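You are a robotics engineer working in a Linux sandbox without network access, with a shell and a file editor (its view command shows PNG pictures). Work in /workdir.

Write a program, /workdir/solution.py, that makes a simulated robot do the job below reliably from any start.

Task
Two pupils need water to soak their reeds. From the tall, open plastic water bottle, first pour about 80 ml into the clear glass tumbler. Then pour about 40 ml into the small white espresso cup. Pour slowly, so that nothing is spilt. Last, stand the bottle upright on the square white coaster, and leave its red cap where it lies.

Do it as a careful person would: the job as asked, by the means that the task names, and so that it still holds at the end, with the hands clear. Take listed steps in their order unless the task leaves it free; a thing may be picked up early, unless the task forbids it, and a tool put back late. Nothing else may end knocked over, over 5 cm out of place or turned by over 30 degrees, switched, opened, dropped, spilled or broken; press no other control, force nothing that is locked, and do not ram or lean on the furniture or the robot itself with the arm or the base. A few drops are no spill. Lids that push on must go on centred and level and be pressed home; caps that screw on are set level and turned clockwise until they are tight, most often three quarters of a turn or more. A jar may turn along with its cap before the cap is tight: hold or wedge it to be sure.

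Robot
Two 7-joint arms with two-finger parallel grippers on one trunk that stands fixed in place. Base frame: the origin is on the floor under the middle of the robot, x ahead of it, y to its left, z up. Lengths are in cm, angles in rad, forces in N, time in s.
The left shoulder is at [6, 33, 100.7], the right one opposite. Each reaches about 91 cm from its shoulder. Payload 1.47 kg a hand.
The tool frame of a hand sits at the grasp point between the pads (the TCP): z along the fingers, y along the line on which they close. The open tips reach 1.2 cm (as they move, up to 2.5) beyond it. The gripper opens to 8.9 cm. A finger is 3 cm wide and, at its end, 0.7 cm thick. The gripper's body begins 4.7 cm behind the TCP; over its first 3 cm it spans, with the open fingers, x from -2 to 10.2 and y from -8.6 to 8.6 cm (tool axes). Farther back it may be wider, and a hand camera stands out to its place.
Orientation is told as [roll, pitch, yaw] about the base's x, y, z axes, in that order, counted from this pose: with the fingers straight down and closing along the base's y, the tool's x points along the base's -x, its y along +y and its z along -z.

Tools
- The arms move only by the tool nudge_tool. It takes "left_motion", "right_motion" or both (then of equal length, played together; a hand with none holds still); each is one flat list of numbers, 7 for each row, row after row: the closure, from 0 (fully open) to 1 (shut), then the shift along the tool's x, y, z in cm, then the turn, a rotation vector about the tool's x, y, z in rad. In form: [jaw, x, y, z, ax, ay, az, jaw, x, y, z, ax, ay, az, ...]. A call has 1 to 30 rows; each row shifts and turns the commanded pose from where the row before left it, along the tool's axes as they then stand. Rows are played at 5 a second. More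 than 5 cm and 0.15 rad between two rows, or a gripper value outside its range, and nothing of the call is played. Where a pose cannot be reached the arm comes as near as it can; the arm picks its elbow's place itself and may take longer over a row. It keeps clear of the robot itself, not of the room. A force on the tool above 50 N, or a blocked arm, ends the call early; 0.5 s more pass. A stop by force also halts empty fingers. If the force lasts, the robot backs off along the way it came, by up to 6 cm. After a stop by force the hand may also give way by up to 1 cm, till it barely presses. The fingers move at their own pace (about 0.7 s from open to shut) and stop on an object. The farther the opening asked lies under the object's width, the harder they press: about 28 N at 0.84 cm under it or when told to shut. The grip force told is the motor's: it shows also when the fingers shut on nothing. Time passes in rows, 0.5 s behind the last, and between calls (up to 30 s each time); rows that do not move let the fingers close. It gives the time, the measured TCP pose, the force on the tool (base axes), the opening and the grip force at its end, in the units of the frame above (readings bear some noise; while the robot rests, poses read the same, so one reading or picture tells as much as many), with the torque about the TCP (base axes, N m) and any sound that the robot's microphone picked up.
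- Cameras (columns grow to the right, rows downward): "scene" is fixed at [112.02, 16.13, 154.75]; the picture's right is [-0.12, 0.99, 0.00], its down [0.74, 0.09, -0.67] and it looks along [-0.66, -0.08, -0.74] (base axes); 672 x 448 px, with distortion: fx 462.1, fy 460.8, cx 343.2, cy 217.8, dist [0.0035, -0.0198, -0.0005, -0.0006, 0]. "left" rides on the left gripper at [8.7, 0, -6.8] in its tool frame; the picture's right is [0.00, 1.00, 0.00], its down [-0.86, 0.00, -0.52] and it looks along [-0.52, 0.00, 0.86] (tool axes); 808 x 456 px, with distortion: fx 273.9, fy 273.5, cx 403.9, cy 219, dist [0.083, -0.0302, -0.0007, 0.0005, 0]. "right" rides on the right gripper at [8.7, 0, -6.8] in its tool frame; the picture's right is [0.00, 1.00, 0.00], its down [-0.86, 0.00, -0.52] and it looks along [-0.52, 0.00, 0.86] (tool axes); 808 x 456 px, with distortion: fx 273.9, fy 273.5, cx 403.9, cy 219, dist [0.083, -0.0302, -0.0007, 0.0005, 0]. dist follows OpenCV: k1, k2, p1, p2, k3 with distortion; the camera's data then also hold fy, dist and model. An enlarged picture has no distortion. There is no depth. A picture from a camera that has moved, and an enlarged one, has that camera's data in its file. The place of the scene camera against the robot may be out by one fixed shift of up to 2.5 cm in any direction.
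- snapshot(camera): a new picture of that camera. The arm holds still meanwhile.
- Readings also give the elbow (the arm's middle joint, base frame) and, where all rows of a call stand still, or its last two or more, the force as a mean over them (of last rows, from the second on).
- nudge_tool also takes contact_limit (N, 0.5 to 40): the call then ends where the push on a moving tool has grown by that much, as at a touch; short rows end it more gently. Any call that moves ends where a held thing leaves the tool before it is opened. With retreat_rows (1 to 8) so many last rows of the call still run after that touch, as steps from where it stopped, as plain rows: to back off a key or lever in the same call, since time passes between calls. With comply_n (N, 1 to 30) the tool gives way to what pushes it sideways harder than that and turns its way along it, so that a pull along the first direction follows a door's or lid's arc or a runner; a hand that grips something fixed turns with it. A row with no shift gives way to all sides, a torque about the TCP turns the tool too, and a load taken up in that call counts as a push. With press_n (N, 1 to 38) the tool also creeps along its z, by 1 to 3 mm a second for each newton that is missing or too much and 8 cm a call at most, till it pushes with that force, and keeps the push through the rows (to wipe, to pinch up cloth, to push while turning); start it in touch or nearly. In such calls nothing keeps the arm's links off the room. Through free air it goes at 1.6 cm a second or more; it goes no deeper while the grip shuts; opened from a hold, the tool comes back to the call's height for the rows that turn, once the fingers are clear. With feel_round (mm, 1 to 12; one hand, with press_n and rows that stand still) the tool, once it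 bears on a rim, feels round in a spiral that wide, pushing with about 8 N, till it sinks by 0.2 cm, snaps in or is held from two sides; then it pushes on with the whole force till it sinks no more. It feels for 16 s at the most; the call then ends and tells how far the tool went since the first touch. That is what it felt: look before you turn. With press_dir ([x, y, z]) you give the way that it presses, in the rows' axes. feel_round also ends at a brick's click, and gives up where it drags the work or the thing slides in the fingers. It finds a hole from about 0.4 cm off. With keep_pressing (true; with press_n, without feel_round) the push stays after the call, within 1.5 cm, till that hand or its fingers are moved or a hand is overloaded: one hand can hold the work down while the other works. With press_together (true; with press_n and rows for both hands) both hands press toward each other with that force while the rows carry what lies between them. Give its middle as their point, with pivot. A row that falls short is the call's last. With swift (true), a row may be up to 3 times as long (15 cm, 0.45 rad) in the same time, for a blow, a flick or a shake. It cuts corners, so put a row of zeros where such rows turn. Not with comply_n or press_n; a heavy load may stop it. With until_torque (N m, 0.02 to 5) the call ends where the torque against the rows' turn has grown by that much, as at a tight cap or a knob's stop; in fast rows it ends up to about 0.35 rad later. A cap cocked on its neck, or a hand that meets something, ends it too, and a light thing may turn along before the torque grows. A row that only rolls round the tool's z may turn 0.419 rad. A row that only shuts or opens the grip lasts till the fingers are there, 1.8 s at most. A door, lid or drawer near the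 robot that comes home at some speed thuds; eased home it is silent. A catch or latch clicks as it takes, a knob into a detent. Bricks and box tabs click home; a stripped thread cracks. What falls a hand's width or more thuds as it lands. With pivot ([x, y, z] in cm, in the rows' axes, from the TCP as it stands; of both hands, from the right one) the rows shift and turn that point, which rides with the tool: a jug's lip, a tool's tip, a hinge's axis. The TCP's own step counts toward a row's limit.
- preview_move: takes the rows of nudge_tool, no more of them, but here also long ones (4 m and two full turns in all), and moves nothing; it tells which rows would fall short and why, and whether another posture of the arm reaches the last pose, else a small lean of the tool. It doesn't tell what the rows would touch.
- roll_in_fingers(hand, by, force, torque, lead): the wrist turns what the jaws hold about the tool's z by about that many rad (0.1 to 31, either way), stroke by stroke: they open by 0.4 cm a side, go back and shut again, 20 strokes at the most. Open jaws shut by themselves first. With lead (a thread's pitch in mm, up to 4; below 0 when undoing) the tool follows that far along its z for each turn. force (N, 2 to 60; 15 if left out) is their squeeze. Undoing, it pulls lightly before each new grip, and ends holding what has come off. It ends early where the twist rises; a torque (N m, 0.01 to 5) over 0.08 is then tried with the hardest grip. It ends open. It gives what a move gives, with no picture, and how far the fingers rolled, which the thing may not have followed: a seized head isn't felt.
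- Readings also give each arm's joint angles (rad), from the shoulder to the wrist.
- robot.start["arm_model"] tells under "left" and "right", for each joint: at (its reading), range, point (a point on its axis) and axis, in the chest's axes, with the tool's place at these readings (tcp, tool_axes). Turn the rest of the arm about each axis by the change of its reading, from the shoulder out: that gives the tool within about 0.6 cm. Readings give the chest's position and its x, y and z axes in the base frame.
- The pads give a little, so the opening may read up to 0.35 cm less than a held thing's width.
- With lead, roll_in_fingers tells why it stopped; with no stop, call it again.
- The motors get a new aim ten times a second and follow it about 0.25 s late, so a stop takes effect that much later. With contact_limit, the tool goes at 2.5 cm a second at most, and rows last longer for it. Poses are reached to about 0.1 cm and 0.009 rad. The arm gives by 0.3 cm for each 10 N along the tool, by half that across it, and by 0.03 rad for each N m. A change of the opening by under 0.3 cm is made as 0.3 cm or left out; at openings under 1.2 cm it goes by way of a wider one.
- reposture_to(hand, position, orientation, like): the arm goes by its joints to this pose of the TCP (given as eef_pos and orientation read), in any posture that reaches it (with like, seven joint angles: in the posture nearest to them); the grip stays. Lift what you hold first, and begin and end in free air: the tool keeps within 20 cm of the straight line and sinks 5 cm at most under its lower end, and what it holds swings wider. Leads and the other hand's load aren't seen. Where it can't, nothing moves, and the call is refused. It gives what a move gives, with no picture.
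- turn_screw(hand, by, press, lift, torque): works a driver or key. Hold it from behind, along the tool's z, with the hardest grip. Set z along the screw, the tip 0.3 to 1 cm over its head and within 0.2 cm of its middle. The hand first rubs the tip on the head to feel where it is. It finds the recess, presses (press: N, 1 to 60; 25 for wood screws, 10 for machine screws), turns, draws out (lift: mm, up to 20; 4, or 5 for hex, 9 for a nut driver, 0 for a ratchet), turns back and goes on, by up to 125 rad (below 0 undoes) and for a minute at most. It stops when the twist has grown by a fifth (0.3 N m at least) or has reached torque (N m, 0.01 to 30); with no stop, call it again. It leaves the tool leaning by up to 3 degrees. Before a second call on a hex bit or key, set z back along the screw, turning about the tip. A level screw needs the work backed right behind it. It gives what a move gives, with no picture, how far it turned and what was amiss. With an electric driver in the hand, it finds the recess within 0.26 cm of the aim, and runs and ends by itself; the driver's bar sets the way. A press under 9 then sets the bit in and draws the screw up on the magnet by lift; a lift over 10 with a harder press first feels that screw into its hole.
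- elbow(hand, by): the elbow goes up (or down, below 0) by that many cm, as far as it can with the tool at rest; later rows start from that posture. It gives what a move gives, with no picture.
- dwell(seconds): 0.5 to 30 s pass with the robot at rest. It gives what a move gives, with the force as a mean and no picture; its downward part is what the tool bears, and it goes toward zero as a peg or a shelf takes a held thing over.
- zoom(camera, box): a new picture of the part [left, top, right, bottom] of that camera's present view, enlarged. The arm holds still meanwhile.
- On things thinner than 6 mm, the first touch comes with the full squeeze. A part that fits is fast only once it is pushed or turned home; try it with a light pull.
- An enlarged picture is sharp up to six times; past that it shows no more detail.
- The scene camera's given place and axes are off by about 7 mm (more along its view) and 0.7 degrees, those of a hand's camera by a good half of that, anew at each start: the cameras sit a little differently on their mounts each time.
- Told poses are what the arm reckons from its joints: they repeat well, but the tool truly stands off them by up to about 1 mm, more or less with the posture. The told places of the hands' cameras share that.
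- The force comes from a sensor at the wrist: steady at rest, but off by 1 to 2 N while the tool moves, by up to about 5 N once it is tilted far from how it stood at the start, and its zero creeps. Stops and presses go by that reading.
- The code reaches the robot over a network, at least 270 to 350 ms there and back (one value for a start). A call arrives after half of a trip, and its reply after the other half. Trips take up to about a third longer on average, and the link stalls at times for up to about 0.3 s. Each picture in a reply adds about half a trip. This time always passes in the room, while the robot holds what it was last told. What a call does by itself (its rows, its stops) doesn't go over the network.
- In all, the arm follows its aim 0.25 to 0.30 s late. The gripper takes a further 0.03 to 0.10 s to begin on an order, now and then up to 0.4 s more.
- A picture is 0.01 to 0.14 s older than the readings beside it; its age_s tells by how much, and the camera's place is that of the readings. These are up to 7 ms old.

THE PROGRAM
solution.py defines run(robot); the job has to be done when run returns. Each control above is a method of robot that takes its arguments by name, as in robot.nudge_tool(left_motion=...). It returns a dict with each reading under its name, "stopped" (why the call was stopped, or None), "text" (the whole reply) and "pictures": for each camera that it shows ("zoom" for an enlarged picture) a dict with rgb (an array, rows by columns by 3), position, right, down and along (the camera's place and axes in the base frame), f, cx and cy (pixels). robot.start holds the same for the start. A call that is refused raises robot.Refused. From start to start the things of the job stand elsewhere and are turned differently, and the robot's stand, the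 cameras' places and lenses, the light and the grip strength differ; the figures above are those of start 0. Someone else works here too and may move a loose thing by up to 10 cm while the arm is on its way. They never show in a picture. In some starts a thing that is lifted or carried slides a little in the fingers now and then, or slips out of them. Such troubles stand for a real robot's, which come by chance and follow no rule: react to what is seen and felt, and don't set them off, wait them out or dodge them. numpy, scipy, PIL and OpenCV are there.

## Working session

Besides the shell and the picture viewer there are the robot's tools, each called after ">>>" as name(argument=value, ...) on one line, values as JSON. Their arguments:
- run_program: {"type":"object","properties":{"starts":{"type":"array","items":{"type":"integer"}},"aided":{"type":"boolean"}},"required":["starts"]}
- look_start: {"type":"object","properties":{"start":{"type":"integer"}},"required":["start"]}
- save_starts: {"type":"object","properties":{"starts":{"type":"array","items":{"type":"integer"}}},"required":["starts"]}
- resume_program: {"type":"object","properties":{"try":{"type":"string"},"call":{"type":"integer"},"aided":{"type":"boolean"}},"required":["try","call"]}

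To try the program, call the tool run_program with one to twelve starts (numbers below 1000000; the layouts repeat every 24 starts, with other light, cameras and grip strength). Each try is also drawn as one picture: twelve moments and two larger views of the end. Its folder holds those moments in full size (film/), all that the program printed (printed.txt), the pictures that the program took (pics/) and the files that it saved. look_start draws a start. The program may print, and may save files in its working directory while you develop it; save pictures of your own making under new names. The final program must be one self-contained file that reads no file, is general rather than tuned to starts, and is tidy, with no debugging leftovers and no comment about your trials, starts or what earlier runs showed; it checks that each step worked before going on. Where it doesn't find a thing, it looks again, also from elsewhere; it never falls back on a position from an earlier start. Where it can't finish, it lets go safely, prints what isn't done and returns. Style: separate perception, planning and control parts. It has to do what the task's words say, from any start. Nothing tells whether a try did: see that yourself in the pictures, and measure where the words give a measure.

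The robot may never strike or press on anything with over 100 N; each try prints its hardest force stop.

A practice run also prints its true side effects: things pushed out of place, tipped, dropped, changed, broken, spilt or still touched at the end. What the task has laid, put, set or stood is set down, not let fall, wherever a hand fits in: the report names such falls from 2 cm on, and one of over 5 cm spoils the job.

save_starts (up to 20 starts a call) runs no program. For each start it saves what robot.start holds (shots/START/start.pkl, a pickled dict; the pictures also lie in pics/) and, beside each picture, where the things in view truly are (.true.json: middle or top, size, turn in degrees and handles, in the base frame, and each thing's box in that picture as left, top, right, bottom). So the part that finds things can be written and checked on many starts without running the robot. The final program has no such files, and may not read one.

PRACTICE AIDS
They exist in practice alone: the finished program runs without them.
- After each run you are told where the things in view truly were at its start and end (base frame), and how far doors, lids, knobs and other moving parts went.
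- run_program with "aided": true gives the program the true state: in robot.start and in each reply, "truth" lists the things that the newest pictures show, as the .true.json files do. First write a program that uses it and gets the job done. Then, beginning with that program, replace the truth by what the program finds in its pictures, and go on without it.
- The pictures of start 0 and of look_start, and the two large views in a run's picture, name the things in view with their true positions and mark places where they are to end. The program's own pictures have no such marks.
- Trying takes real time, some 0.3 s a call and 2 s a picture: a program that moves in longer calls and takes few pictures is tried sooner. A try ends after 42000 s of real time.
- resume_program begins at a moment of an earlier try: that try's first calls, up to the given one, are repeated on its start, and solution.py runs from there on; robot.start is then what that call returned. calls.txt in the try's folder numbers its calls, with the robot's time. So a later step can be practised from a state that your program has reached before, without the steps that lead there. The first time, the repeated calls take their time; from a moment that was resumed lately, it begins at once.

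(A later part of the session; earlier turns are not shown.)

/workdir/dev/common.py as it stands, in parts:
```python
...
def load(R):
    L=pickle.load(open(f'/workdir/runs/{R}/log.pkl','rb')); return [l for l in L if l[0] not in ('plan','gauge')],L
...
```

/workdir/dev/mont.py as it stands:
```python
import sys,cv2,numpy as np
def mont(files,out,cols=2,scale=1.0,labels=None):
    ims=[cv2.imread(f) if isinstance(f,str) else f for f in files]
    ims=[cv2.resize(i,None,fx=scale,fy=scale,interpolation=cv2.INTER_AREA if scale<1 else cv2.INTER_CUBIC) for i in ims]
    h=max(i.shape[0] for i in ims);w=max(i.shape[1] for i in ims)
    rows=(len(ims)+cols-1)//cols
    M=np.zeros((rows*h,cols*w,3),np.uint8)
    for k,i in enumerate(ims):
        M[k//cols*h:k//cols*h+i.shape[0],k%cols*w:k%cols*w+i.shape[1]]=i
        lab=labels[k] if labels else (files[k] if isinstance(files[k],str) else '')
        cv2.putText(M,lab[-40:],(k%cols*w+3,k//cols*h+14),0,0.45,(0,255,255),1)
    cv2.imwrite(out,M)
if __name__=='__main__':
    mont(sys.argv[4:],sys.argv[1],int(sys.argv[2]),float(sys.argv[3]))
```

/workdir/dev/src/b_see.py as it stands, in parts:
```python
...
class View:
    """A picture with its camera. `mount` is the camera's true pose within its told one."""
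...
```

```bash
cd /workdir && cat dev/src/f_job.py
```

```text
# ======================================================================================
# Control: the job
# ======================================================================================

MOVED_AT_MOST = 13.0    # how far from its last place a thing is looked for
SIGHT_TILT = 64 * DEG   # up to this tilt the camera sees the vessel under the bottle's mouth
SLIP_AT_POUR = (1.8, 11 * DEG)      # the most that the bottle may have slid and turned in the fingers
GRIP_FORCE = 13.0       # holds the tilted bottle without crushing its thin plastic
TRIES, REGRIPS = 4, 10


class Job:
    def __init__(self, robot):
        self.start = robot.start
        self.hand, self.helper = Hand(robot, "left"), Hand(robot, "right")
        self.arm = self.hand.arm
        self.desk = None
        self.held = None        # the bottle's pose in the tool frame
        self.gripped = None     # the same as the camera saw it when the fingers closed
        self.trim = AS_TOLD     # takes the error out of the bottle's pose as the camera sees it
        self.scale = None       # how the fingers flatten the bottle
        self.volume = None
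        self.last_served = None
        self.poured = dict.fromkeys(VESSELS, 0.0)
        self.on_coaster = False

    # ---- looking ---------------------------------------------------------------------

    def in_the_way(self):
        if self.held is None:
            return placed(hand_balls(self.hand.reading("opening")), self.hand.pose)
        return placed(loaded_hand_balls(self.held), self.hand.pose)

    def look(self):
        return self.hand.look(self.in_the_way())

    def survey(self):
        """Look from several sides until all the things are found, and learn how the cameras sit."""
        views = [View(self.start["pictures"]["left"], blockers=self.in_the_way())]
        self.helper.follow([LOOKOUT], speed=15)
        first = survey_poses(SURVEY_ROUNDS[0])[0].shifted(8 * UP)
        self.hand.follow([Pose(at_height(self.hand.aim.p, LOOKOUT.p[2]), self.hand.aim.R)], speed=15)
        self.hand.reposture(first, self.arm.solve(first, ELBOW_UP))
        for stations in SURVEY_ROUNDS:
            for pose in survey_poses(stations):
                if self.arm.trace([pose], self.hand.joints):
                    self.hand.follow([pose], speed=15, turn_speed=0.45)
                    views.append(self.look())
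            z = rough_desk_height(views[1:], WORK_AREA, WORK_RADIUS)
            places = {name: agreed_place(views, name, at_height(WORK_AREA, z + shape.mark), WORK_RADIUS)
                      for name, shape in SHAPES.items()}
            missing = [name for name, place in places.items() if place is None]
            if not missing:
                break
        else:
            raise Failure("could not find the " + " and the ".join(missing))
        self.hand.mount, self.desk = settle(views, Desk(z, places))
        for view in views:
            view.cover(placed(bottle_balls(), upright(self.desk.point("bottle"), 0.0)))
        self.desk.clutter = tall_clutter(views, self.desk, WORK_AREA, WORK_RADIUS)
        view = self.helper.look(self.in_the_way())
        point, sureness = spot_thing(view, "coaster", self.desk.mark("coaster"), 2.0)
        if sureness >= 1:
            self.helper.mount = AS_TOLD.shifted((self.desk.mark("coaster") - point) @ view.told.R)

    def find(self, name, view, hand=None):
        """Bring a thing's place up to date from the present view. Tells whether it shows."""
        point = confirm_thing(view, name, self.desk.mark(name))
        if point is None:
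            point, sureness = spot_thing(view, name, self.desk.mark(name), MOVED_AT_MOST)
            if 0.5 < sureness < 1.2:
                around = point + circle(SHAPES[name].radius + 1, 0, all_round(24))
                closer = (hand or self.hand).look_closer(view, around, self.in_the_way())
                point, sureness = spot_thing(closer, name, point, 1.0)
            if sureness < 1:
                return False
        self.desk.places[name] = point[:2]
        return True

    def search(self, name):
        """Look for a thing that has gone out of sight, from one side after another."""
        self.rise()
        if self.held is None:
            poses = survey_poses(sum(SURVEY_ROUNDS, ()))
        else:
            poses = search_poses(self.arm, self.desk, name)
        for pose in poses:
            if self.arm.trace([pose], self.hand.joints):
                self.move([pose])
                if self.find(name, self.look()):
                    return
        raise Failure(f"the {name} is no longer to be seen")

    def has_moved(self, name, place):
        return np.linalg.norm(self.desk.places[name] - place) > 1.5

    def is_as_planned(self, name, view):
        """Whether a thing, and the vessels if they show, still stand where they did."""
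        before = dict(self.desk.places)
        if not self.find(name, view):
            self.search(name)
            return False
        for other in sorted(set(VESSELS) - {name}):
            self.find(other, view)
        return not any(self.has_moved(*entry) for entry in before.items())

    def see_hold(self):
        """Measure how the bottle now sits in the fingers. Gives the view, or None if that doesn't show."""
        view, tool = self.look(), self.hand.pose
        bottle = locate_held_bottle(view, tool @ self.gripped, tool.p, self.scale)
        if bottle is None:
            return None
        self.held = tool.inverse() @ bottle @ self.trim
        return view

    def check_hold(self):
        for _ in range(TRIES):
            view = self.see_hold()
            if view is not None:
                return view
            self.move([self.hand.aim.shifted(0.7 * UP)])
        raise Setback("the camera does not show how the bottle sits in the fingers")

    def has_slipped(self, slide=1.3, angle=6 * DEG):
        return self.held.inverse().steps_to(GRIP_ON_BOTTLE, slide, angle) > 1

    # ---- carrying --------------------------------------------------------------------

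    def move(self, path, **pace):
        try:
            self.hand.follow(path, **pace)
        finally:
            self.feel_bottle()

    def feel_bottle(self):
        if self.held is not None and self.hand.reading("gripper_force") < 3:
            self.desk.places["bottle"] = (self.hand.pose @ self.held).p[:2]
            self.let_go()
            raise Setback("the bottle slipped out of the fingers")

    def rise(self):
        """Go straight up, clear of everything, and bring a held bottle upright."""
        if self.held is None:
            self.move([at_least_raised(self.hand.aim, self.desk)])
        else:
            self.move(way_up(self.arm, self.hand.joints, self.desk, self.hand.aim, self.held))

    def let_go(self):
        self.held = None
        for width in (5.8, 6.4, OPEN_WIDTH):
            self.hand.open_to(width)
        self.move([backed_off(self.hand.aim, 6), backed_off(self.hand.aim, 8)], speed=5)
        self.rise()

    # ---- taking the bottle -----------------------------------------------------------

    def approach(self):
        """Close in on the bottle, look by look. Gives its pose, or None if it has been moved."""
        stages = (17, 13, 10, 7, 4, 0)
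        azimuth = choose_side(self.arm, self.hand.joints, self.desk, self.desk.point("bottle"),
                              lambda grip: [backed_off(grip, distance) for distance in stages])
        standing = upright(self.desk.point("bottle"), azimuth)
        self.move([raised(backed_off(standing @ GRIP_ON_BOTTLE, stages[0]), self.desk)], speed=15)
        self.hand.lift_elbow()
        if not self.is_as_planned("bottle", self.look()):
            return None
        for distance in stages:
            self.move([backed_off(standing @ GRIP_ON_BOTTLE, distance)])
            view = self.look()
            seen = locate_standing_bottle(view, standing)
            if seen is None:
                self.find("bottle", view)
                self.move([backed_off(standing @ GRIP_ON_BOTTLE, max(distance, 7))])
                self.rise()
                return None
            ring = (seen @ RING_ON_BOTTLE).p
            self.desk.places["bottle"] = ring[:2]
            standing = upright(self.desk.point("bottle"), azimuth)
        self.trim = seen.inverse() @ upright(ring - RING_HEIGHT * UP, azimuth)
        return seen @ self.trim

    def take_bottle(self):
        self.hand.open_to(OPEN_WIDTH)
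        for _ in range(TRIES):
            bottle = self.approach()
            if bottle is not None:
                break
        else:
            raise Failure("could not get the fingers round the bottle")
        self.move([bottle @ GRIP_ON_BOTTLE])
        self.hand.squeeze(GRIP_FORCE)
        self.held = self.hand.pose.inverse() @ bottle
        self.gripped = self.held @ self.trim.inverse()
        self.feel_bottle()
        width = squeezed_width(self.look(), bottle @ self.trim.inverse(), self.hand.reading("opening"))
        self.scale = squeezed(width)
        self.move([self.hand.aim.shifted(1.5 * UP)], speed=3)
        self.check_hold()
        self.rise()

    def take_anew(self):
        self.put_back()
        self.take_bottle()

    def ensure_good_hold(self):
        """Take the bottle anew if it has slid or turned too far in the fingers. Gives the last view."""
        view = self.check_hold()
        for _ in range(REGRIPS):
            if not self.has_slipped():
                break
            self.take_anew()
            view = self.check_hold()
        return view

    # ---- pouring ---------------------------------------------------------------------

    def gauge(self):
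        """The water in the bottle, once two looks against different backgrounds agree; else None."""
        readings = []
        for swing in (14, -28, -12, 26, 14, -21):
            view = self.ensure_good_hold()
            bottle = self.hand.pose @ self.held
            wall = far_wall(bottle, self.scale, np.array([[0.0], [SHOULDER + 0.5]]))
            level = water_level(self.hand.look_closer(view, wall), bottle, self.scale)
            if level is not None:
                readings.append(volume_at_level(level))
                alike = [volume for volume in readings if abs(volume - readings[-1]) < 3]
                if len(alike) > 1:
                    return np.mean(alike)
            aim = self.hand.aim
            inward = 0.0 if level is not None else at_height(self.desk.point("bottle") - aim.p, 0) / 2
            other = Pose(aim.p + inward, turn(swing * DEG * UP) @ righting(bottle.R[:, 2]) @ aim.R)
            if self.arm.trace([other], self.hand.joints):
                self.move([other])
        return None

    def line_up(self, name, first, deepest):
        """Bring the lip over the vessel. Gives the stance, or None if the vessel or the bottle shifted."""
        tilts = np.linspace(min(SIGHT_TILT, first - 4 * DEG), deepest, 9)
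        stance = choose_stance(self.arm, self.hand.joints, self.desk, name, self.held, tilts, first + RUN_UP)
        way = stance.way_in(self.desk)
        for leg in (way[:2], way[2:]):
            self.move(leg)
            view = self.check_hold()
            if self.has_slipped(*SLIP_AT_POUR) or not self.is_as_planned(name, view):
                return None
        stance = replace(stance, held=self.held)
        stance = fit_stance(self.arm, self.hand.joints, self.desk, name, stance, tilts, from_afar=False)
        if stance is None:
            return None
        self.move(stance.run_up(first), speed=6, turn_speed=0.2)
        self.check_hold()
        if self.has_slipped(*SLIP_AT_POUR) or stance.held.steps_to(self.held, 1.5, 5 * DEG) > 1:
            return None
        return replace(stance, held=self.held)

    def pour(self, name, amount):
        tilts = plan_tilts(self.volume, amount)
        for _ in range(REGRIPS):
            stance = self.line_up(name, tilts[0], tilts.max())
            if stance is not None:
                break
            self.rise()
            self.ensure_good_hold()
        else:
            raise Failure(f"could not bring the bottle over the {name}")
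        for first in range(0, len(tilts), MOST_ROWS):
            if self.hand.play([stance.pose(tilt) for tilt in tilts[first:first + MOST_ROWS]]):
                break
        self.book(name, amount)
        self.feel_bottle()
        self.move(stance.run_up(tilts[0])[::-1] + stance.way_in(self.desk)[-1:], speed=7, turn_speed=0.25)
        place = self.desk.places[name]
        if self.find(name, self.check_hold()) and self.has_moved(name, place):
            print(f"The {name} was moved during the pour; some water may have missed it.")
        self.rise()

    def book(self, name, amount):
        self.last_served = name
        self.poured[name] += amount
        self.volume -= amount

    def is_served(self, name):
        return SERVINGS[name] - self.poured[name] < max(4.0, 0.09 * SERVINGS[name])

    def take_stock(self):
        """Gauge the bottle, and correct by it the amount that was last poured."""
        left = self.gauge()
        if left is None:
            self.take_anew()
            left = self.gauge()
        if self.last_served is None:
            if left is None:
                raise Setback("the water level in the bottle cannot be read")
            self.volume = left
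        elif left is None:
            print(f"No level to be read; the amount in the {self.last_served} is reckoned from the flow.")
        else:
            self.book(self.last_served, self.volume - left)

    def serve(self, name):
        """Pour, see by the bottle's level what came out, and top up if it was too little."""
        for _ in range(TRIES):
            if self.is_served(name):
                return
            wanted = SERVINGS[name] - self.poured[name]
            if self.volume < wanted + 5:
                raise Failure("there is too little water in the bottle")
            self.pour(name, wanted)
            self.take_stock()
        if not self.is_served(name):
            raise Failure(f"too little water runs into the {name}")

    # ---- setting the bottle down -----------------------------------------------------

    def hover_over(self, foot):
        """Carry the bottle to above a spot. Gives the azimuth at which the hand has room there."""
        def route(grip):
            way_out = [backed_off(grip, 6), raised(backed_off(grip, 8), self.desk)]
            return [raised(grip, self.desk), grip, *way_out]
        azimuth = choose_side(self.arm, self.hand.joints, self.desk, foot, route)
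        self.move([raised(upright(foot, azimuth) @ self.held.inverse(), self.desk)])
        return azimuth

    def lower_to(self, foot, azimuth):
        self.see_hold()
        self.move([upright(foot, azimuth) @ self.held.inverse()], speed=6)

    def set_down(self, foot, azimuth):
        """Lower the bottle until the desk bears it, and let go."""
        self.lower_to(foot + 1.5 * UP, azimuth)
        hanging = self.hand.upward_force()
        way_down = [self.hand.aim.shifted(-drop * UP) for drop in np.arange(0.1, 3.0, 0.1)]
        self.hand.play(way_down, contact_limit=3)
        for pose in way_down:
            if pose.p[2] < self.hand.aim.p[2]:
                if self.hand.upward_force() > hanging + 0.7:
                    self.desk.places["bottle"] = foot[:2]
                    return self.let_go()
                self.hand.play([pose])
        raise Failure("the bottle does not come to stand")

    def put_back(self):
        """Stand the bottle where it was taken from, or on the coaster if a vessel stands there now."""
        foot = self.desk.point("bottle")
        if clearance(placed(bottle_balls(), upright(foot, 0.0)), columns_of(self.desk, VESSELS)) < -0.5:
            foot = self.desk.mark("coaster")
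        self.set_down(foot, self.hover_over(foot))

    def watch_coaster(self):
        """The right hand's camera keeps the coaster in sight while the bottle hides it from the left's."""
        return self.find("coaster", self.helper.look(self.in_the_way()), self.helper)

    def stand_on_coaster(self):
        for again in range(TRIES):
            place = self.desk.places["coaster"]
            azimuth = self.hover_over(self.desk.mark("coaster"))
            if not self.watch_coaster() and not again:
                self.search("coaster")
            elif not self.has_moved("coaster", place):
                self.lower_to(self.desk.mark("coaster") + 5 * UP, azimuth)
                self.watch_coaster()
                if not self.has_moved("coaster", place):
                    return self.set_down(self.desk.mark("coaster"), azimuth)
                self.rise()
        raise Failure("could not bring the bottle over the coaster")

    def see_bottle_on_coaster(self):
        view = self.look()
        self.find("coaster", view)
        if not self.find("bottle", view):
            self.search("bottle")
        return not self.has_moved("bottle", self.desk.places["coaster"])

    # ---- the whole -------------------------------------------------------------------

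    def attempt(self):
        """Take the bottle and do what is still to be done."""
        self.take_bottle()
        if not all(map(self.is_served, VESSELS)):
            self.take_stock()
            for name in VESSELS:
                self.serve(name)
        self.stand_on_coaster()
        self.on_coaster = self.see_bottle_on_coaster()
        if not self.on_coaster:
            raise Setback("the bottle does not stand on the middle of the coaster")

    def do(self):
        self.survey()
        for again in range(TRIES + 2):
            try:
                if again:
                    self.free_hand()
                    self.search("bottle")
                return self.attempt()
            except Setback as setback:
                print(f"Setback: {setback}.")
        raise Failure("there were too many setbacks")

    def free_hand(self):
        """Stand a held bottle back where it was taken from, and move the hand clear."""
        if self.desk is not None:
            self.rise()
        if self.held is not None:
            self.put_back()

    def report(self):
        for name, amount in SERVINGS.items():
            state = "Done" if self.is_served(name) else "NOT done"
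            print(f"{state}: {amount:.0f} ml into the {name} ({self.poured[name]:.0f} ml poured).")
        print(f"{'Done' if self.on_coaster else 'NOT done'}: the bottle stood on the coaster.")


def run(robot):
    job = Job(robot)
    try:
        job.do()
    except (Failure, robot.Refused) as trouble:
        print(f"Cannot finish: {trouble}.")
        try:
            job.free_hand()
        except (Failure, robot.Refused) as further:
            print(f"Cannot put the bottle back: {further}.")
    job.report()
```

```bash
cd /workdir && sed -n 28,110p runs/016_start14/calls.txt | tr '\n' ';'; echo; cat dev/common.py; cat runs/016_start14/pics/074_left.json; ls runs/016_start14/pics | tail -5
```

```text
28 77.4 s snapshot;29 79.2 s nudge_tool;30 80.5 s nudge_tool;31 81.6 s nudge_tool;32 83.1 s nudge_tool;33 84.1 s nudge_tool;34 85.4 s nudge_tool;35 86.5 s nudge_tool;36 87.7 s nudge_tool;37 88.8 s nudge_tool;38 89.2 s snapshot;39 91.5 s nudge_tool;40 91.8 s snapshot;41 95.6 s nudge_tool;42 95.9 s snapshot;43 96.5 s zoom;44 99.8 s nudge_tool;45 100.1 s snapshot;46 100.7 s zoom;47 108.3 s nudge_tool;48 113.2 s nudge_tool;49 113.5 s snapshot;50 117.2 s nudge_tool;51 117.6 s snapshot;52 118.3 s zoom;53 121.6 s nudge_tool;54 121.9 s snapshot;55 126.5 s nudge_tool;56 130.8 s nudge_tool;57 131.2 s snapshot;58 137.4 s nudge_tool;59 137.7 s snapshot;60 141.9 s nudge_tool;61 143.7 s dwell;62 148.4 s nudge_tool;63 150.2 s dwell;64 151.3 s nudge_tool;65 153.1 s dwell;66 154.7 s nudge_tool;67 155.9 s nudge_tool;68 157.2 s nudge_tool;69 160.3 s nudge_tool;70 162.7 s nudge_tool;71 163.8 s nudge_tool;72 166.7 s nudge_tool;73 167.8 s elbow;74 168.2 s snapshot;75 170.0 s nudge_tool;76 170.3 s snapshot;77 172.9 s nudge_tool;78 173.2 s snapshot;79 175.4 s nudge_tool;80 175.8 s snapshot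;81 178.0 s nudge_tool;82 178.3 s snapshot;83 180.3 s nudge_tool;84 180.6 s snapshot;85 182.8 s nudge_tool;86 183.2 s snapshot;87 184.9 s nudge_tool;88 186.2 s nudge_tool;89 187.3 s nudge_tool;90 188.5 s nudge_tool;91 189.6 s nudge_tool;92 190.9 s nudge_tool;93 191.8 s nudge_tool;94 192.1 s snapshot;95 194.4 s nudge_tool;96 195.4 s nudge_tool;97 196.7 s nudge_tool;98 197.9 s nudge_tool;99 201.0 s nudge_tool;100 203.9 s nudge_tool;101 205.4 s nudge_tool;102 206.8 s nudge_tool;103 210.1 s nudge_tool;104 210.5 s snapshot;105 211.8 s nudge_tool;106 214.5 s nudge_tool;107 215.7 s elbow;108 216.0 s snapshot;109 217.7 s nudge_tool;110 218.0 s snapshot;
import pickle,time,glob,sys,os,json
exec(''.join(open(f).read() for f in sorted(glob.glob('/workdir/dev/src/*.py'))))
from mont import mont
np.set_printoptions(precision=2,suppress=True,linewidth=170)
def cams(R): return pickle.load(open(f'/workdir/runs/{R}/cams.pkl','rb'))
def pic(R,n):
    c=dict(cams(R)[n]); c['rgb']=cv2.imread(f'/workdir/runs/{R}/my_{n}.png')[...,::-1]; return c
def true_xy(T,name):
    t=T[{'bottle':'water bottle','cup':'espresso cup'}.get(name,name)]
    p=np.array(t['centre'][:2])
    return p-1.2*heading(t['yaw']*DEG)[:2] if name=='cup' else p
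def load(R):
    L=pickle.load(open(f'/workdir/runs/{R}/log.pkl','rb')); return [l for l in L if l[0] not in ('plan','gauge')],L
def lview(R,n,calls=None,cam=None,block=True):
    e=(calls or load(R)[0])[n][2]; cam=cam or next(iter(e['cams'])); c=dict(e['cams'][cam]); c['rgb']=cv2.imread(f'/workdir/runs/{R}/my_{n:03d}_{cam}.png')[...,::-1]
    b=hand_balls(e['opening']) if e['held'] is None else loaded_hand_balls(Pose(*e['held']))
    return View(c,Pose(*e['rmount' if cam=='right' else 'mount']),placed(b,Pose(*e['tool'])) if block else ()),e
{"position": [65.58, -0.87, 114.64], "right": [-0.6116, -0.7911, 0.0092], "down": [-0.7334, 0.5626, -0.3814], "along": [0.2965, -0.2401, -0.9243], "f": 273.9, "cx": 403.9, "cy": 219.0, "fy": 273.5, "dist": [0.083, -0.0302, -0.0007, 0.0005, 0], "model": "radial", "age_s": 0.041}209_right.png
210_left.json
210_left.png
221_left.json
221_left.png
```

```bash
cd /workdir && cat dev/src/a_base.py | sed -n 1,220p; sed -n 1,140p dev/src/b_see.py
```

```text
"""Pour 80 ml into the tumbler and 40 ml into the espresso cup, then stand the bottle on the coaster.

The left hand holds the bottle from the side and its camera does most of the seeing; the right
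hand stands aside and only looks. Amounts are dosed with a model of the flow over the bottle's
lip and checked on the water level in the bottle. Units: cm, ml, rad, s, N.
"""
from contextlib import suppress
from dataclasses import dataclass, field, replace
from typing import NamedTuple

import cv2
import numpy as np
from scipy import ndimage
from scipy.optimize import least_squares
from scipy.spatial.transform import Rotation

# ======================================================================================
# The job and the sizes of its things
# ======================================================================================

SERVINGS = {"tumbler": 80.0, "cup": 40.0}       # in this order
VESSELS = tuple(SERVINGS)


class Shape(NamedTuple):
    mark: float     # height over the desk of the outline that the thing is found by
    radius: float   # of the room that the thing takes up
    top: float


SHAPES = {
    "bottle": Shape(19.6, 3.1, 21.3),
    "tumbler": Shape(9.4, 4.0, 9.5),
    "cup": Shape(5.8, 3.0, 5.9),
    "coaster": Shape(0.3, 6.6, 0.3),
}
CUP_HANDLE_REACH, CUP_HANDLE_TOP = 5.4, 5.6
COASTER_SIDES = (8.5, 10.0)
LOW_CLUTTER = 3.8       # flat things up to this height may lie anywhere on the desk

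BODY_RADIUS, MOUTH_RADIUS, RING_RADIUS = 3.05, 1.35, 1.65
BOTTLE_HEIGHTS = (0.1, 0.7, 13.5, 14.5, 15.5, 19.0, 21.3)
BOTTLE_BORES = (2.65, BODY_RADIUS, BODY_RADIUS, 2.9, 2.6, 1.28, 1.28)    # inner radius at those heights
RING_HEIGHT, MOUTH_HEIGHT = SHAPES["bottle"].mark, SHAPES["bottle"].top
LABEL_TOP, SHOULDER = 10.65, 13.5


class Failure(Exception):
    """A step did not work."""


class Setback(Failure):
    """A step did not work, but may once the bottle has been taken anew."""


# ======================================================================================
# Geometry
# ======================================================================================

UP = np.array([0.0, 0.0, 1.0])
FINGERS_DOWN = np.diag([-1.0, 1.0, -1.0])
DEG = np.pi / 180


def unit(v):
    return v / np.linalg.norm(v, axis=-1, keepdims=True)


def turn(vector):
    return cv2.Rodrigues(np.asarray(vector, float))[0]


def turn_vector(matrix):
    return cv2.Rodrigues(matrix)[0].ravel()


def righting(axis):
    """The shortest turn that sets an axis upright."""
    return turn(np.cross(axis, UP) / np.sinc(np.arccos(min(axis[2], 1.0)) / np.pi))


def heading(azimuth):
    return np.array([np.cos(azimuth), np.sin(azimuth), 0.0])


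def azimuth_of(v):
    return np.arctan2(v[1], v[0])


def at_height(point, z):
    return np.array([point[0], point[1], z])


def circle(radius, z, angles):
    radius, z, angles = np.broadcast_arrays(radius, z, angles)
    return np.stack([radius * np.cos(angles), radius * np.sin(angles), z], -1)


def all_round(count):
    return np.linspace(0, 2 * np.pi, count, endpoint=False)


class Pose(NamedTuple):
    p: np.ndarray
    R: np.ndarray

    def __matmul__(self, other):
        return Pose(self.p + self.R @ other.p, self.R @ other.R)

    def inverse(self):
        return Pose(-self.R.T @ self.p, self.R.T)

    def apply(self, points):
        return self.p + points @ self.R.T

    def shifted(self, by):
        return Pose(self.p + by, self.R)

    def toward(self, other, share):
        return Pose(self.p + share * (other.p - self.p),
                    self.R @ turn(share * turn_vector(self.R.T @ other.R)))

    def steps_to(self, other, shift, angle):
        return max(np.linalg.norm(other.p - self.p) / shift,
                   np.linalg.norm(turn_vector(self.R.T @ other.R)) / angle)


CAMERA_ON_TOOL = Pose(np.array([8.7, 0.0, -6.8]),
                      np.array([[0, -0.854, -0.52], [1, 0, 0], [0, -0.52, 0.854]]))
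CAMERA_DIP = np.arccos(CAMERA_ON_TOOL.R[2, 2])


def pointing(azimuth, pitch):
    """Tool axes with the fingers along an azimuth, pitched down, and the camera on top."""
    z = heading(azimuth) * np.cos(pitch) - UP * np.sin(pitch)
    y = heading(azimuth - np.pi / 2)
    return np.column_stack([np.cross(y, z), y, z])


@dataclass
class Desk:
    """What is known of the desk: its height, where the things stand, and other tall things."""
    z: float
    places: dict
    clutter: np.ndarray = field(default_factory=lambda: np.zeros((0, 4)))   # x, y, radius, top

    def point(self, name, height=0.0):
        return at_height(self.places[name], self.z + height)

    def mark(self, name):
        return self.point(name, SHAPES[name].mark)


# ======================================================================================
# Perception: pictures
# ======================================================================================

AS_TOLD = Pose(np.zeros(3), np.eye(3))


class View:
    """A picture with its camera. `mount` is the camera's true pose within its told one."""

    def __init__(self, picture, mount=AS_TOLD, blockers=()):
        self.rgb = picture["rgb"].astype(np.float32)
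        axes = np.column_stack([picture["right"], picture["down"], picture["along"]])
        self.told = Pose(np.array(picture["position"], float), Rotation.from_matrix(axes).as_matrix())
        self.mount = mount
        self.focal = np.array([picture["f"], picture.get("fy", picture["f"])])
        self.centre = np.array([picture["cx"], picture["cy"]])
        self.dist = np.array(picture.get("dist", np.zeros(5)), float)
        self.clear = np.ones(self.rgb.shape[:2], np.float32)
        self.cover(blockers)

    @property
    def camera(self):
        return self.told @ self.mount

    def cover(self, balls):
        """Mark the pixels that are hidden behind the balls."""
        height, width = self.clear.shape
        rays = self.rays(np.dstack(np.meshgrid(np.arange(2, width, 4), np.arange(2, height, 4))))
        hidden = np.zeros(rays.shape[:2], bool)
        for *centre, radius in balls:
            sight = centre - self.camera.p
            if sight @ sight > 3 * radius ** 2:
                hidden |= rays @ sight > np.sqrt(sight @ sight - (radius + 0.15) ** 2)
        self.clear *= 1 - cv2.resize(hidden.astype(np.float32), (width, height))

    def project(self, points):
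        local = self.camera.inverse().apply(points)
        x, y = np.moveaxis(local[..., :2] / np.maximum(local[..., 2:], 1e-3), -1, 0)
        k1, k2, p1, p2, k3 = self.dist
        r2 = x * x + y * y
        gain = 1 + r2 * (k1 + r2 * (k2 + r2 * k3))
        bent = np.stack([x * gain + 2 * p1 * x * y + p2 * (r2 + 2 * x * x),
                         y * gain + 2 * p2 * x * y + p1 * (r2 + 2 * y * y)], -1)
        return np.where(r2[..., None] < 3.2, bent * self.focal + self.centre, -1e4)

    def rays(self, pixels):
        pixels = np.asarray(pixels, float)
        bent = ((pixels - self.centre) / self.focal).reshape(-1, 1, 2)
        flat = cv2.undistortPoints(bent, np.eye(3), self.dist).reshape(pixels.shape)
        return unit(np.concatenate([flat, np.ones_like(flat[..., :1])], -1)) @ self.camera.R.T

    def sample(self, image, points):
        """The image's values where a grid of points appears."""
        pixels = self.project(points).astype(np.float32)
        return cv2.remap(image, pixels, None, cv2.INTER_LINEAR)

    def redness(self):
        r, g, b = np.moveaxis(self.rgb, -1, 0)
        return np.clip(((r - g - 1.5 * np.abs(g - b)) / (r + 15) - 0.2) / 0.2, 0, 1)

    def brightness(self):
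        return self.rgb.mean(-1)


class PlanView:
    """A view redrawn from above, on a level plane round a point."""

    def __init__(self, view, middle, reach, cell):
        self.view, self.middle, self.cell = view, middle, cell
        ticks = np.arange(-reach, reach, cell)
        self.points = np.dstack([*np.meshgrid(ticks, ticks), np.zeros((len(ticks),) * 2)]) + middle
        self.pixels = view.project(self.points).astype(np.float32)
        self.blur = max(0.5, 0.4 * cell * view.focal[0] / np.linalg.norm(middle - view.camera.p))
        self.seen = cv2.erode((self.draw(view.clear) > 0.99).astype(np.float32), np.ones((5, 5)))

    def draw(self, image):
        return cv2.remap(cv2.GaussianBlur(image, (0, 0), self.blur), self.pixels, None, cv2.INTER_LINEAR)

    def offsets(self, reach):
        """The cells round a place, as complex numbers."""
        ticks = np.arange(-int(reach / self.cell), int(reach / self.cell) + 1) * self.cell
        return ticks + 1j * ticks[:, None]

    def edges(self, faint):
        """The direction in which it gets brighter; of full length where the slope is over `faint`."""
        image = np.log(self.draw(self.view.brightness()) + 20)
        slope = (cv2.Scharr(image, -1, 1, 0) + 1j * cv2.Scharr(image, -1, 0, 1)) / (32 * self.cell)
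        return slope / np.hypot(np.abs(slope), faint)

    def match(self, image, template):
        """For each place, the mean agreement of the image with the template's visible part."""
        def summed(a, b):
            return cv2.filter2D((a * self.seen).astype(np.float32), -1, b.astype(np.float32),
                                borderType=cv2.BORDER_CONSTANT)
        total = summed(image.real, template.real)
        if np.iscomplexobj(template):
            total += summed(image.imag, template.imag)
        weight = np.abs(template)
        return total / np.maximum(summed(1.0, weight), 0.45 * weight.sum())

    def peak(self, score, reach):
        """Where the score is highest within reach of the middle, and its value."""
        score = score * (np.linalg.norm(self.points - self.middle, axis=-1) < reach)
        best = np.unravel_index(score.argmax(), score.shape)
        near = np.linalg.norm(self.points - self.points[best], axis=-1) < 0.6
        weights = np.maximum(score[near] - 0.8 * score[best], 1e-9)
        return np.average(self.points[near], axis=0, weights=weights), score[best]


# ======================================================================================
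# Perception: the things on the desk
# ======================================================================================


def band(distance, width):
    return np.exp(-0.5 * (distance / width) ** 2)


def bottle_score(plan):
    """The red ring on the neck, unlike the cap, is hollow."""
    red, r = plan.draw(plan.view.redness()), np.abs(plan.offsets(2.8))
    return (plan.match(red, band(r - 1.5, 0.1)) - plan.match(red, band(r, 0.7))
            - plan.match(red, band(r - 2.2, 0.25)))


def is_white(plan, template):
    """Near 1 where what lies under the template is far brighter than the darker part of the picture."""
    brightness = plan.view.brightness()
    dark, light = np.percentile(brightness, (25, 99))
    return plan.match(np.clip((plan.draw(brightness) - dark) / (0.5 * (light - dark)), 0, 1), template)


def glass_rim_matches(plan, sectors):
    """For each sector of the tumbler's rim, how well a thin line follows it round each place."""
    edges, spot = plan.edges(0.1), plan.offsets(4.5)
    lines = edges ** 2 - ndimage.gaussian_filter(edges, 0.25 / plan.cell) ** 2
    rim = band(np.abs(spot) - 3.87, 0.12) * np.exp(2j * np.angle(spot))
    sector = np.angle(spot) / (2 * np.pi) * sectors % sectors // 1
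    return np.array([plan.match(lines, rim * (sector == k)) for k in range(sectors)])
```

```bash
cd /workdir/dev && cat mont.py && cat > t40.py <<'E'
from common import *
R='/workdir/runs/016_start14/pics/'
names=['105_left','114_left','126_left','130_left','132_left','143_left']
mont([cv2.imread(R+n+'.png') for n in names],'m1.png',2,0.85,names)
E
python t40.py
```

```text
import sys,cv2,numpy as np
def mont(files,out,cols=2,scale=1.0,labels=None):
    ims=[cv2.imread(f) if isinstance(f,str) else f for f in files]
    ims=[cv2.resize(i,None,fx=scale,fy=scale,interpolation=cv2.INTER_AREA if scale<1 else cv2.INTER_CUBIC) for i in ims]
    h=max(i.shape[0] for i in ims);w=max(i.shape[1] for i in ims)
    rows=(len(ims)+cols-1)//cols
    M=np.zeros((rows*h,cols*w,3),np.uint8)
    for k,i in enumerate(ims):
        M[k//cols*h:k//cols*h+i.shape[0],k%cols*w:k%cols*w+i.shape[1]]=i
        lab=labels[k] if labels else (files[k] if isinstance(files[k],str) else '')
        cv2.putText(M,lab[-40:],(k%cols*w+3,k//cols*h+14),0,0.45,(0,255,255),1)
    cv2.imwrite(out,M)
if __name__=='__main__':
    mont(sys.argv[4:],sys.argv[1],int(sys.argv[2]),float(sys.argv[3]))
```

View /workdir/dev/m1.png

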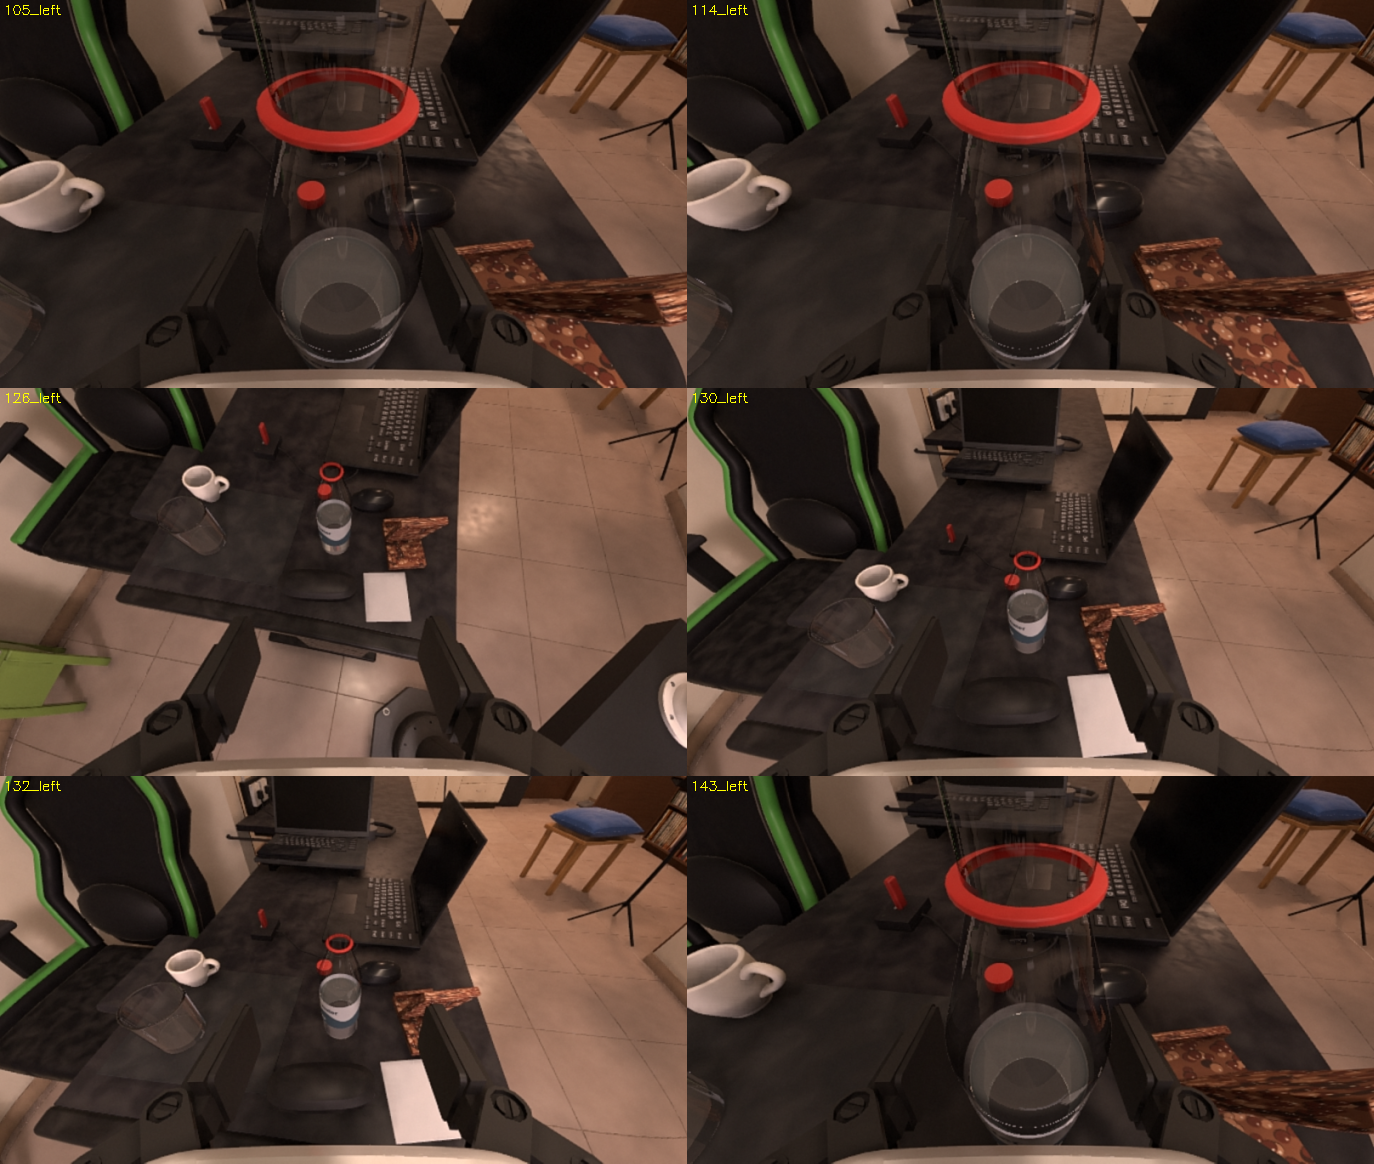

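```bash
cd /workdir/dev && ls ../shots | tr '\n' ' '; ls ../shots/14/pics; cat ../shots/14/pics/*scene.true.json | head -c 1500; echo; for s in 12 13 15; do ls ../runs/016_start$s/pics/*.png | xargs -n1 basename | tr '\n' ' '; echo; done; sed -n 140,260p src/b_see.py
```

```text
0 1 10 11 2 3 4 5 6 7 8 9 
000_left.png 000_right.png 000_scene.png 006_left.png 009_left.png 012_left.png 014_left.png 017_left.png 019_left.png 022_left.png 025_left.png 026_right.png 032_left.png 034_left.png 036_left.png 039_left.png 041_left.png 043_left.png 046_left.png 057_left.png 060_left.png 062_left.png 063_zoom.png 066_left.png 067_zoom.png 070_left.png 072_left.png 074_left.png 080_left.png 083_left.png 084_zoom.png 086_left.png 087_zoom.png 090_left.png 092_left.png 094_left.png 099_left.png 102_left.png 103_zoom.png 105_left.png 106_zoom.png 109_left.png 111_left.png 113_left.png 117_left.png 119_left.png 120_zoom.png 123_left.png 124_zoom.png 126_right.png 127_left.png 129_right.png 130_left.png 142_left.png 
000_left.png 000_right.png 000_scene.png 006_left.png 009_left.png 012_left.png 014_left.png 015_right.png 021_left.png 023_left.png 026_left.png 028_left.png 031_left.png 033_left.png 035_left.png 048_left.png 050_left.png 053_left.png 054_zoom.png 056_left.png 057_zoom.png 062_left.png 065_left.png 067_left.png 073_left.png 075_left.png 076_zoom.png 079_left.png 080_zoom.png 083_left.png 085_left.png 088_left.png 093_left.png 096_left.png 097_zoom.png 099_left.png 100_zoom.png 103_right.png 104_left.png 106_right.png 107_left.png 119_left.png 
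000_left.png 000_right.png 000_scene.png 007_left.png 009_left.png 013_left.png 015_left.png 016_right.png 022_left.png 024_left.png 027_left.png 029_left.png 032_left.png 034_left.png 037_left.png 049_left.png 051_left.png 054_left.png 055_zoom.png 057_left.png 058_zoom.png 063_left.png 066_left.png 068_left.png 074_left.png 076_left.png 078_zoom.png 080_left.png 081_zoom.png 084_left.png 086_left.png 089_left.png 094_left.png 097_left.png 098_zoom.png 100_left.png 101_zoom.png 104_right.png 105_left.png 107_right.png 108_left.png 120_left.png 
    return np.array([plan.match(lines, rim * (sector == k)) for k in range(sectors)])


def tumbler_score(plan):
    """A rim has to show in most of its sectors, and nothing white lies inside it."""
    weaker = np.sort(glass_rim_matches(plan, 12), axis=0)[2:7].mean(0)
    return weaker * np.sqrt(np.abs(1 - is_white(plan, band(np.abs(plan.offsets(4.5)), 2.0))))


def cup_score(plan):
    spot = plan.offsets(3.4)
    r = np.abs(spot)
    rim_edges = (band(r - 2.58, 0.08) + band(r - 3.0, 0.08)) * np.exp(2j * np.angle(spot))
    return plan.match(plan.edges(0.3) ** 2, rim_edges) * is_white(plan, band(r - 2.8, 0.1))


def coaster_score(plan):
    edges, spot, best = plan.edges(0.5), plan.offsets(7.0), 0
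    half_x, half_y = np.array(COASTER_SIDES) / 2
    for yaw in np.exp(1j * np.arange(0, 180, 3) * DEG):
        x, y = (spot / yaw).real, (spot / yaw).imag
        outward = (np.sign(x) * band(np.abs(x) - half_x, 0.2) * (np.abs(y) < half_y)
                   + 1j * np.sign(y) * band(np.abs(y) - half_y, 0.2) * (np.abs(x) < half_x))
        best = np.maximum(best, plan.match(edges, -outward * yaw))
    return best * is_white(plan, 1.0 * (np.abs(spot) < half_x))


FINDERS = {     # score, cell size, and the score from which on the thing counts as seen
    "bottle": (bottle_score, 0.1, 0.35),
    "tumbler": (tumbler_score, 0.1, 0.22),
    "cup": (cup_score, 0.1, 0.5),
    "coaster": (coaster_score, 0.2, 0.6),
}


def spot_thing(view, name, middle, reach):
    """The likeliest place of a thing's outline within reach of a point, and how sure it is (1: enough)."""
    score_of, cell, enough = FINDERS[name]
    plan = PlanView(view, middle, reach + SHAPES[name].radius + 1, cell)
    point, score = plan.peak(score_of(plan), reach)
    return point, score / enough


def confirm_thing(view, name, expected):
    """The thing's exact place if as much of it as shows is where it is expected, else None."""
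    score_of, cell, enough = FINDERS[name]
    plan = PlanView(view, expected, SHAPES[name].radius + 4, cell)
    point, score = plan.peak(glass_rim_matches(plan, 1)[0] if name == "tumbler" else score_of(plan), 3.0)
    return point if score > 0.7 * enough and np.linalg.norm(point - expected) < 0.8 else None


def rough_desk_height(views, middle, reach):
    """From the height at which the views agree on the bottle's ring."""
    def agreement(z):
        plans = [PlanView(view, at_height(middle, z), reach, 0.25) for view in views]
        return sum(np.maximum(bottle_score(plan), 0) for plan in plans).max()
    lowest_camera = min(view.camera.p[2] for view in views)
    coarse = max(np.arange(lowest_camera - 40, lowest_camera - 8, 1.0), key=agreement)
    return max(coarse + np.arange(-1, 1.1, 0.25), key=agreement) - RING_HEIGHT


class Sighting(NamedTuple):
    name: str
    told: Pose          # of the camera
    ray: np.ndarray     # in the camera's axes


def sighting(view, name, point):
    return Sighting(name, view.told, unit(view.camera.inverse().apply(point)))


def adjust(sightings, desk):
    """The camera's mount, the desk's height and the places that explain the sightings best."""
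    names = sorted({s.name for s in sightings})

    def unpack(x):
        places = dict(desk.places, **dict(zip(names, x[7:].reshape(-1, 2))))
        return Pose(x[:3], turn(x[3:6] * DEG)), replace(desk, z=x[6], places=places)

    def misses(x):
        mount, guess = unpack(x)
        off_ray = [np.cross(s.ray, (s.told @ mount).inverse().apply(guess.mark(s.name)))
                   for s in sightings]
        return np.r_[np.ravel(off_ray) / 0.06, x[:6] / 0.5]

    start = np.r_[np.zeros(6), desk.z, np.ravel([desk.places[n] for n in names])]
    return unpack(least_squares(misses, start, loss="soft_l1").x)


def agreed_place(views, name, middle, reach):
    """The place at which at least two views show the thing, or None."""
    def backing(point):
        return np.sort([spot_thing(view, name, point, 2.0)[1] for view in views])
    spots = [spot_thing(view, name, middle, reach)[0] for view in views]
    sureness, point = max(((backing(p), p) for p in spots), key=lambda option: option[0].sum())
    return point[:2] if sureness[-2] >= 1 else None


def settle(views, desk):
    """Refine a rough desk together with the mount of the camera that took the views."""
    for reach in (2.5, 1.0):
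        sightings = []
        for view in views:
            for name in desk.places:
                point, sureness = spot_thing(view, name, desk.mark(name), reach)
                if sureness >= 1:
                    sightings.append(sighting(view, name, point))
        mount, desk = adjust(sightings, desk)
        for view in views:
            view.mount = mount
    return mount, desk


def tall_clutter(views, desk, middle, reach):
    """Columns that hold whatever stands out from the grey desk by its colour in all the views."""
    cell = 0.6
    ticks, heights = np.arange(-reach, reach, cell), desk.z + np.arange(LOW_CLUTTER, RING_HEIGHT - 1, cell)
    spots = np.dstack(np.meshgrid(ticks, ticks)).reshape(-1, 2) + middle[:2]
    spots = spots[np.linalg.norm(spots - desk.places["bottle"], axis=1) > BODY_RADIUS + 1]
    voxels = np.dstack(np.broadcast_arrays(spots[:, :1], spots[:, 1:], heights))
    coloured = plain = 0ls: cannot access '../shots/14/pics': No such file or directory
cat: '../shots/14/pics/*scene.true.json': No such file or directory
```

>>> save_starts(starts=[12,13,14,15,16,17,18,19,20,21,22,23])

```text
shots/12: start.pkl, pics/000_scene.true.json, pics/000_right.true.json, pics/000_left.true.json
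shots/13: start.pkl, pics/000_scene.true.json, pics/000_right.true.json, pics/000_left.true.json
shots/14: start.pkl, pics/000_scene.true.json, pics/000_right.true.json, pics/000_left.true.json
shots/15: start.pkl, pics/000_scene.true.json, pics/000_right.true.json, pics/000_left.true.json
shots/16: start.pkl, pics/000_scene.true.json, pics/000_right.true.json, pics/000_left.true.json
shots/17: start.pkl, pics/000_scene.true.json, pics/000_right.true.json, pics/000_left.true.json
shots/18: start.pkl, pics/000_scene.true.json, pics/000_right.true.json, pics/000_left.true.json
shots/19: start.pkl, pics/000_scene.true.json, pics/000_right.true.json, pics/000_left.true.json
shots/20: start.pkl, pics/000_scene.true.json, pics/000_right.true.json, pics/000_left.true.json
shots/21: start.pkl, pics/000_scene.true.json, pics/000_right.true.json, pics/000_left.true.json
shots/22: start.pkl, pics/000_scene.true.json, pics/000_right.true.json, pics/000_left.true.json
shots/23: start.pkl, pics/000_scene.true.json, pics/000_right.true.json, pics/000_left.true.json
```

```bash
cd /workdir/dev && head -c 900 ../shots/14/pics/000_scene.true.json; echo; cat > t41.py <<'E'
from vess import *
def loadpic(f):
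    c=json.load(open(f[:-4]+'.json')); c['rgb']=cv2.imread(f)[...,::-1]; return View(c)
def truth(s):
    T=json.load(open(f'/workdir/shots/{s}/pics/000_scene.true.json'))
    return T
print(type(truth(14)))
E
python t41.py; python - <<'E'
import cv2
print(cv2.imread('/workdir/runs/016_start14/film/11_380s.png').shape)
E
```

```text
{"time_s": 0.0, "things": [{"name": "water bottle", "centre": [65.8, -1.3, 85.6], "size": [6.2, 6.2, 21.3], "yaw": 169.0, "tilt": 0, "foot_top_z": [75.0, 96.3], "box": [265, 207, 299, 274]}, {"name": "tumbler", "centre": [81.0, 20.9, 79.9], "size": [8.0, 7.8, 9.2], "yaw": 111.0, "tilt": 0, "foot_top_z": [75.3, 84.5], "box": [335, 322, 377, 374]}, {"name": "espresso cup", "centre": [91.3, 14.8, 78.1], "size": [8.4, 6.0, 5.6], "yaw": -119.0, "tilt": 0, "foot_top_z": [75.3, 80.9], "handles": [[89.5, 11.4, 78.9]], "box": [292, 372, 327, 411]}, {"name": "coaster", "centre": [50.2, -2.8, 75.1], "size": [8.5, 10.0, 0.3], "yaw": 57.0, "tilt": 0, "foot_top_z": [75.0, 75.3], "box": [278, 185, 332, 229]}, {"name": "cork phone stand", "centre": [57.3, -12.7, 81.6], "size": [7.5, 11.0, 13.2], "yaw": 60.0, "tilt": 0, "foot_top_z": [75.0, 88.2], "box": [225, 168, 282, 241]}, {"name": "glasses case", "c
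<class 'dict'>
(400, 640, 3)
```

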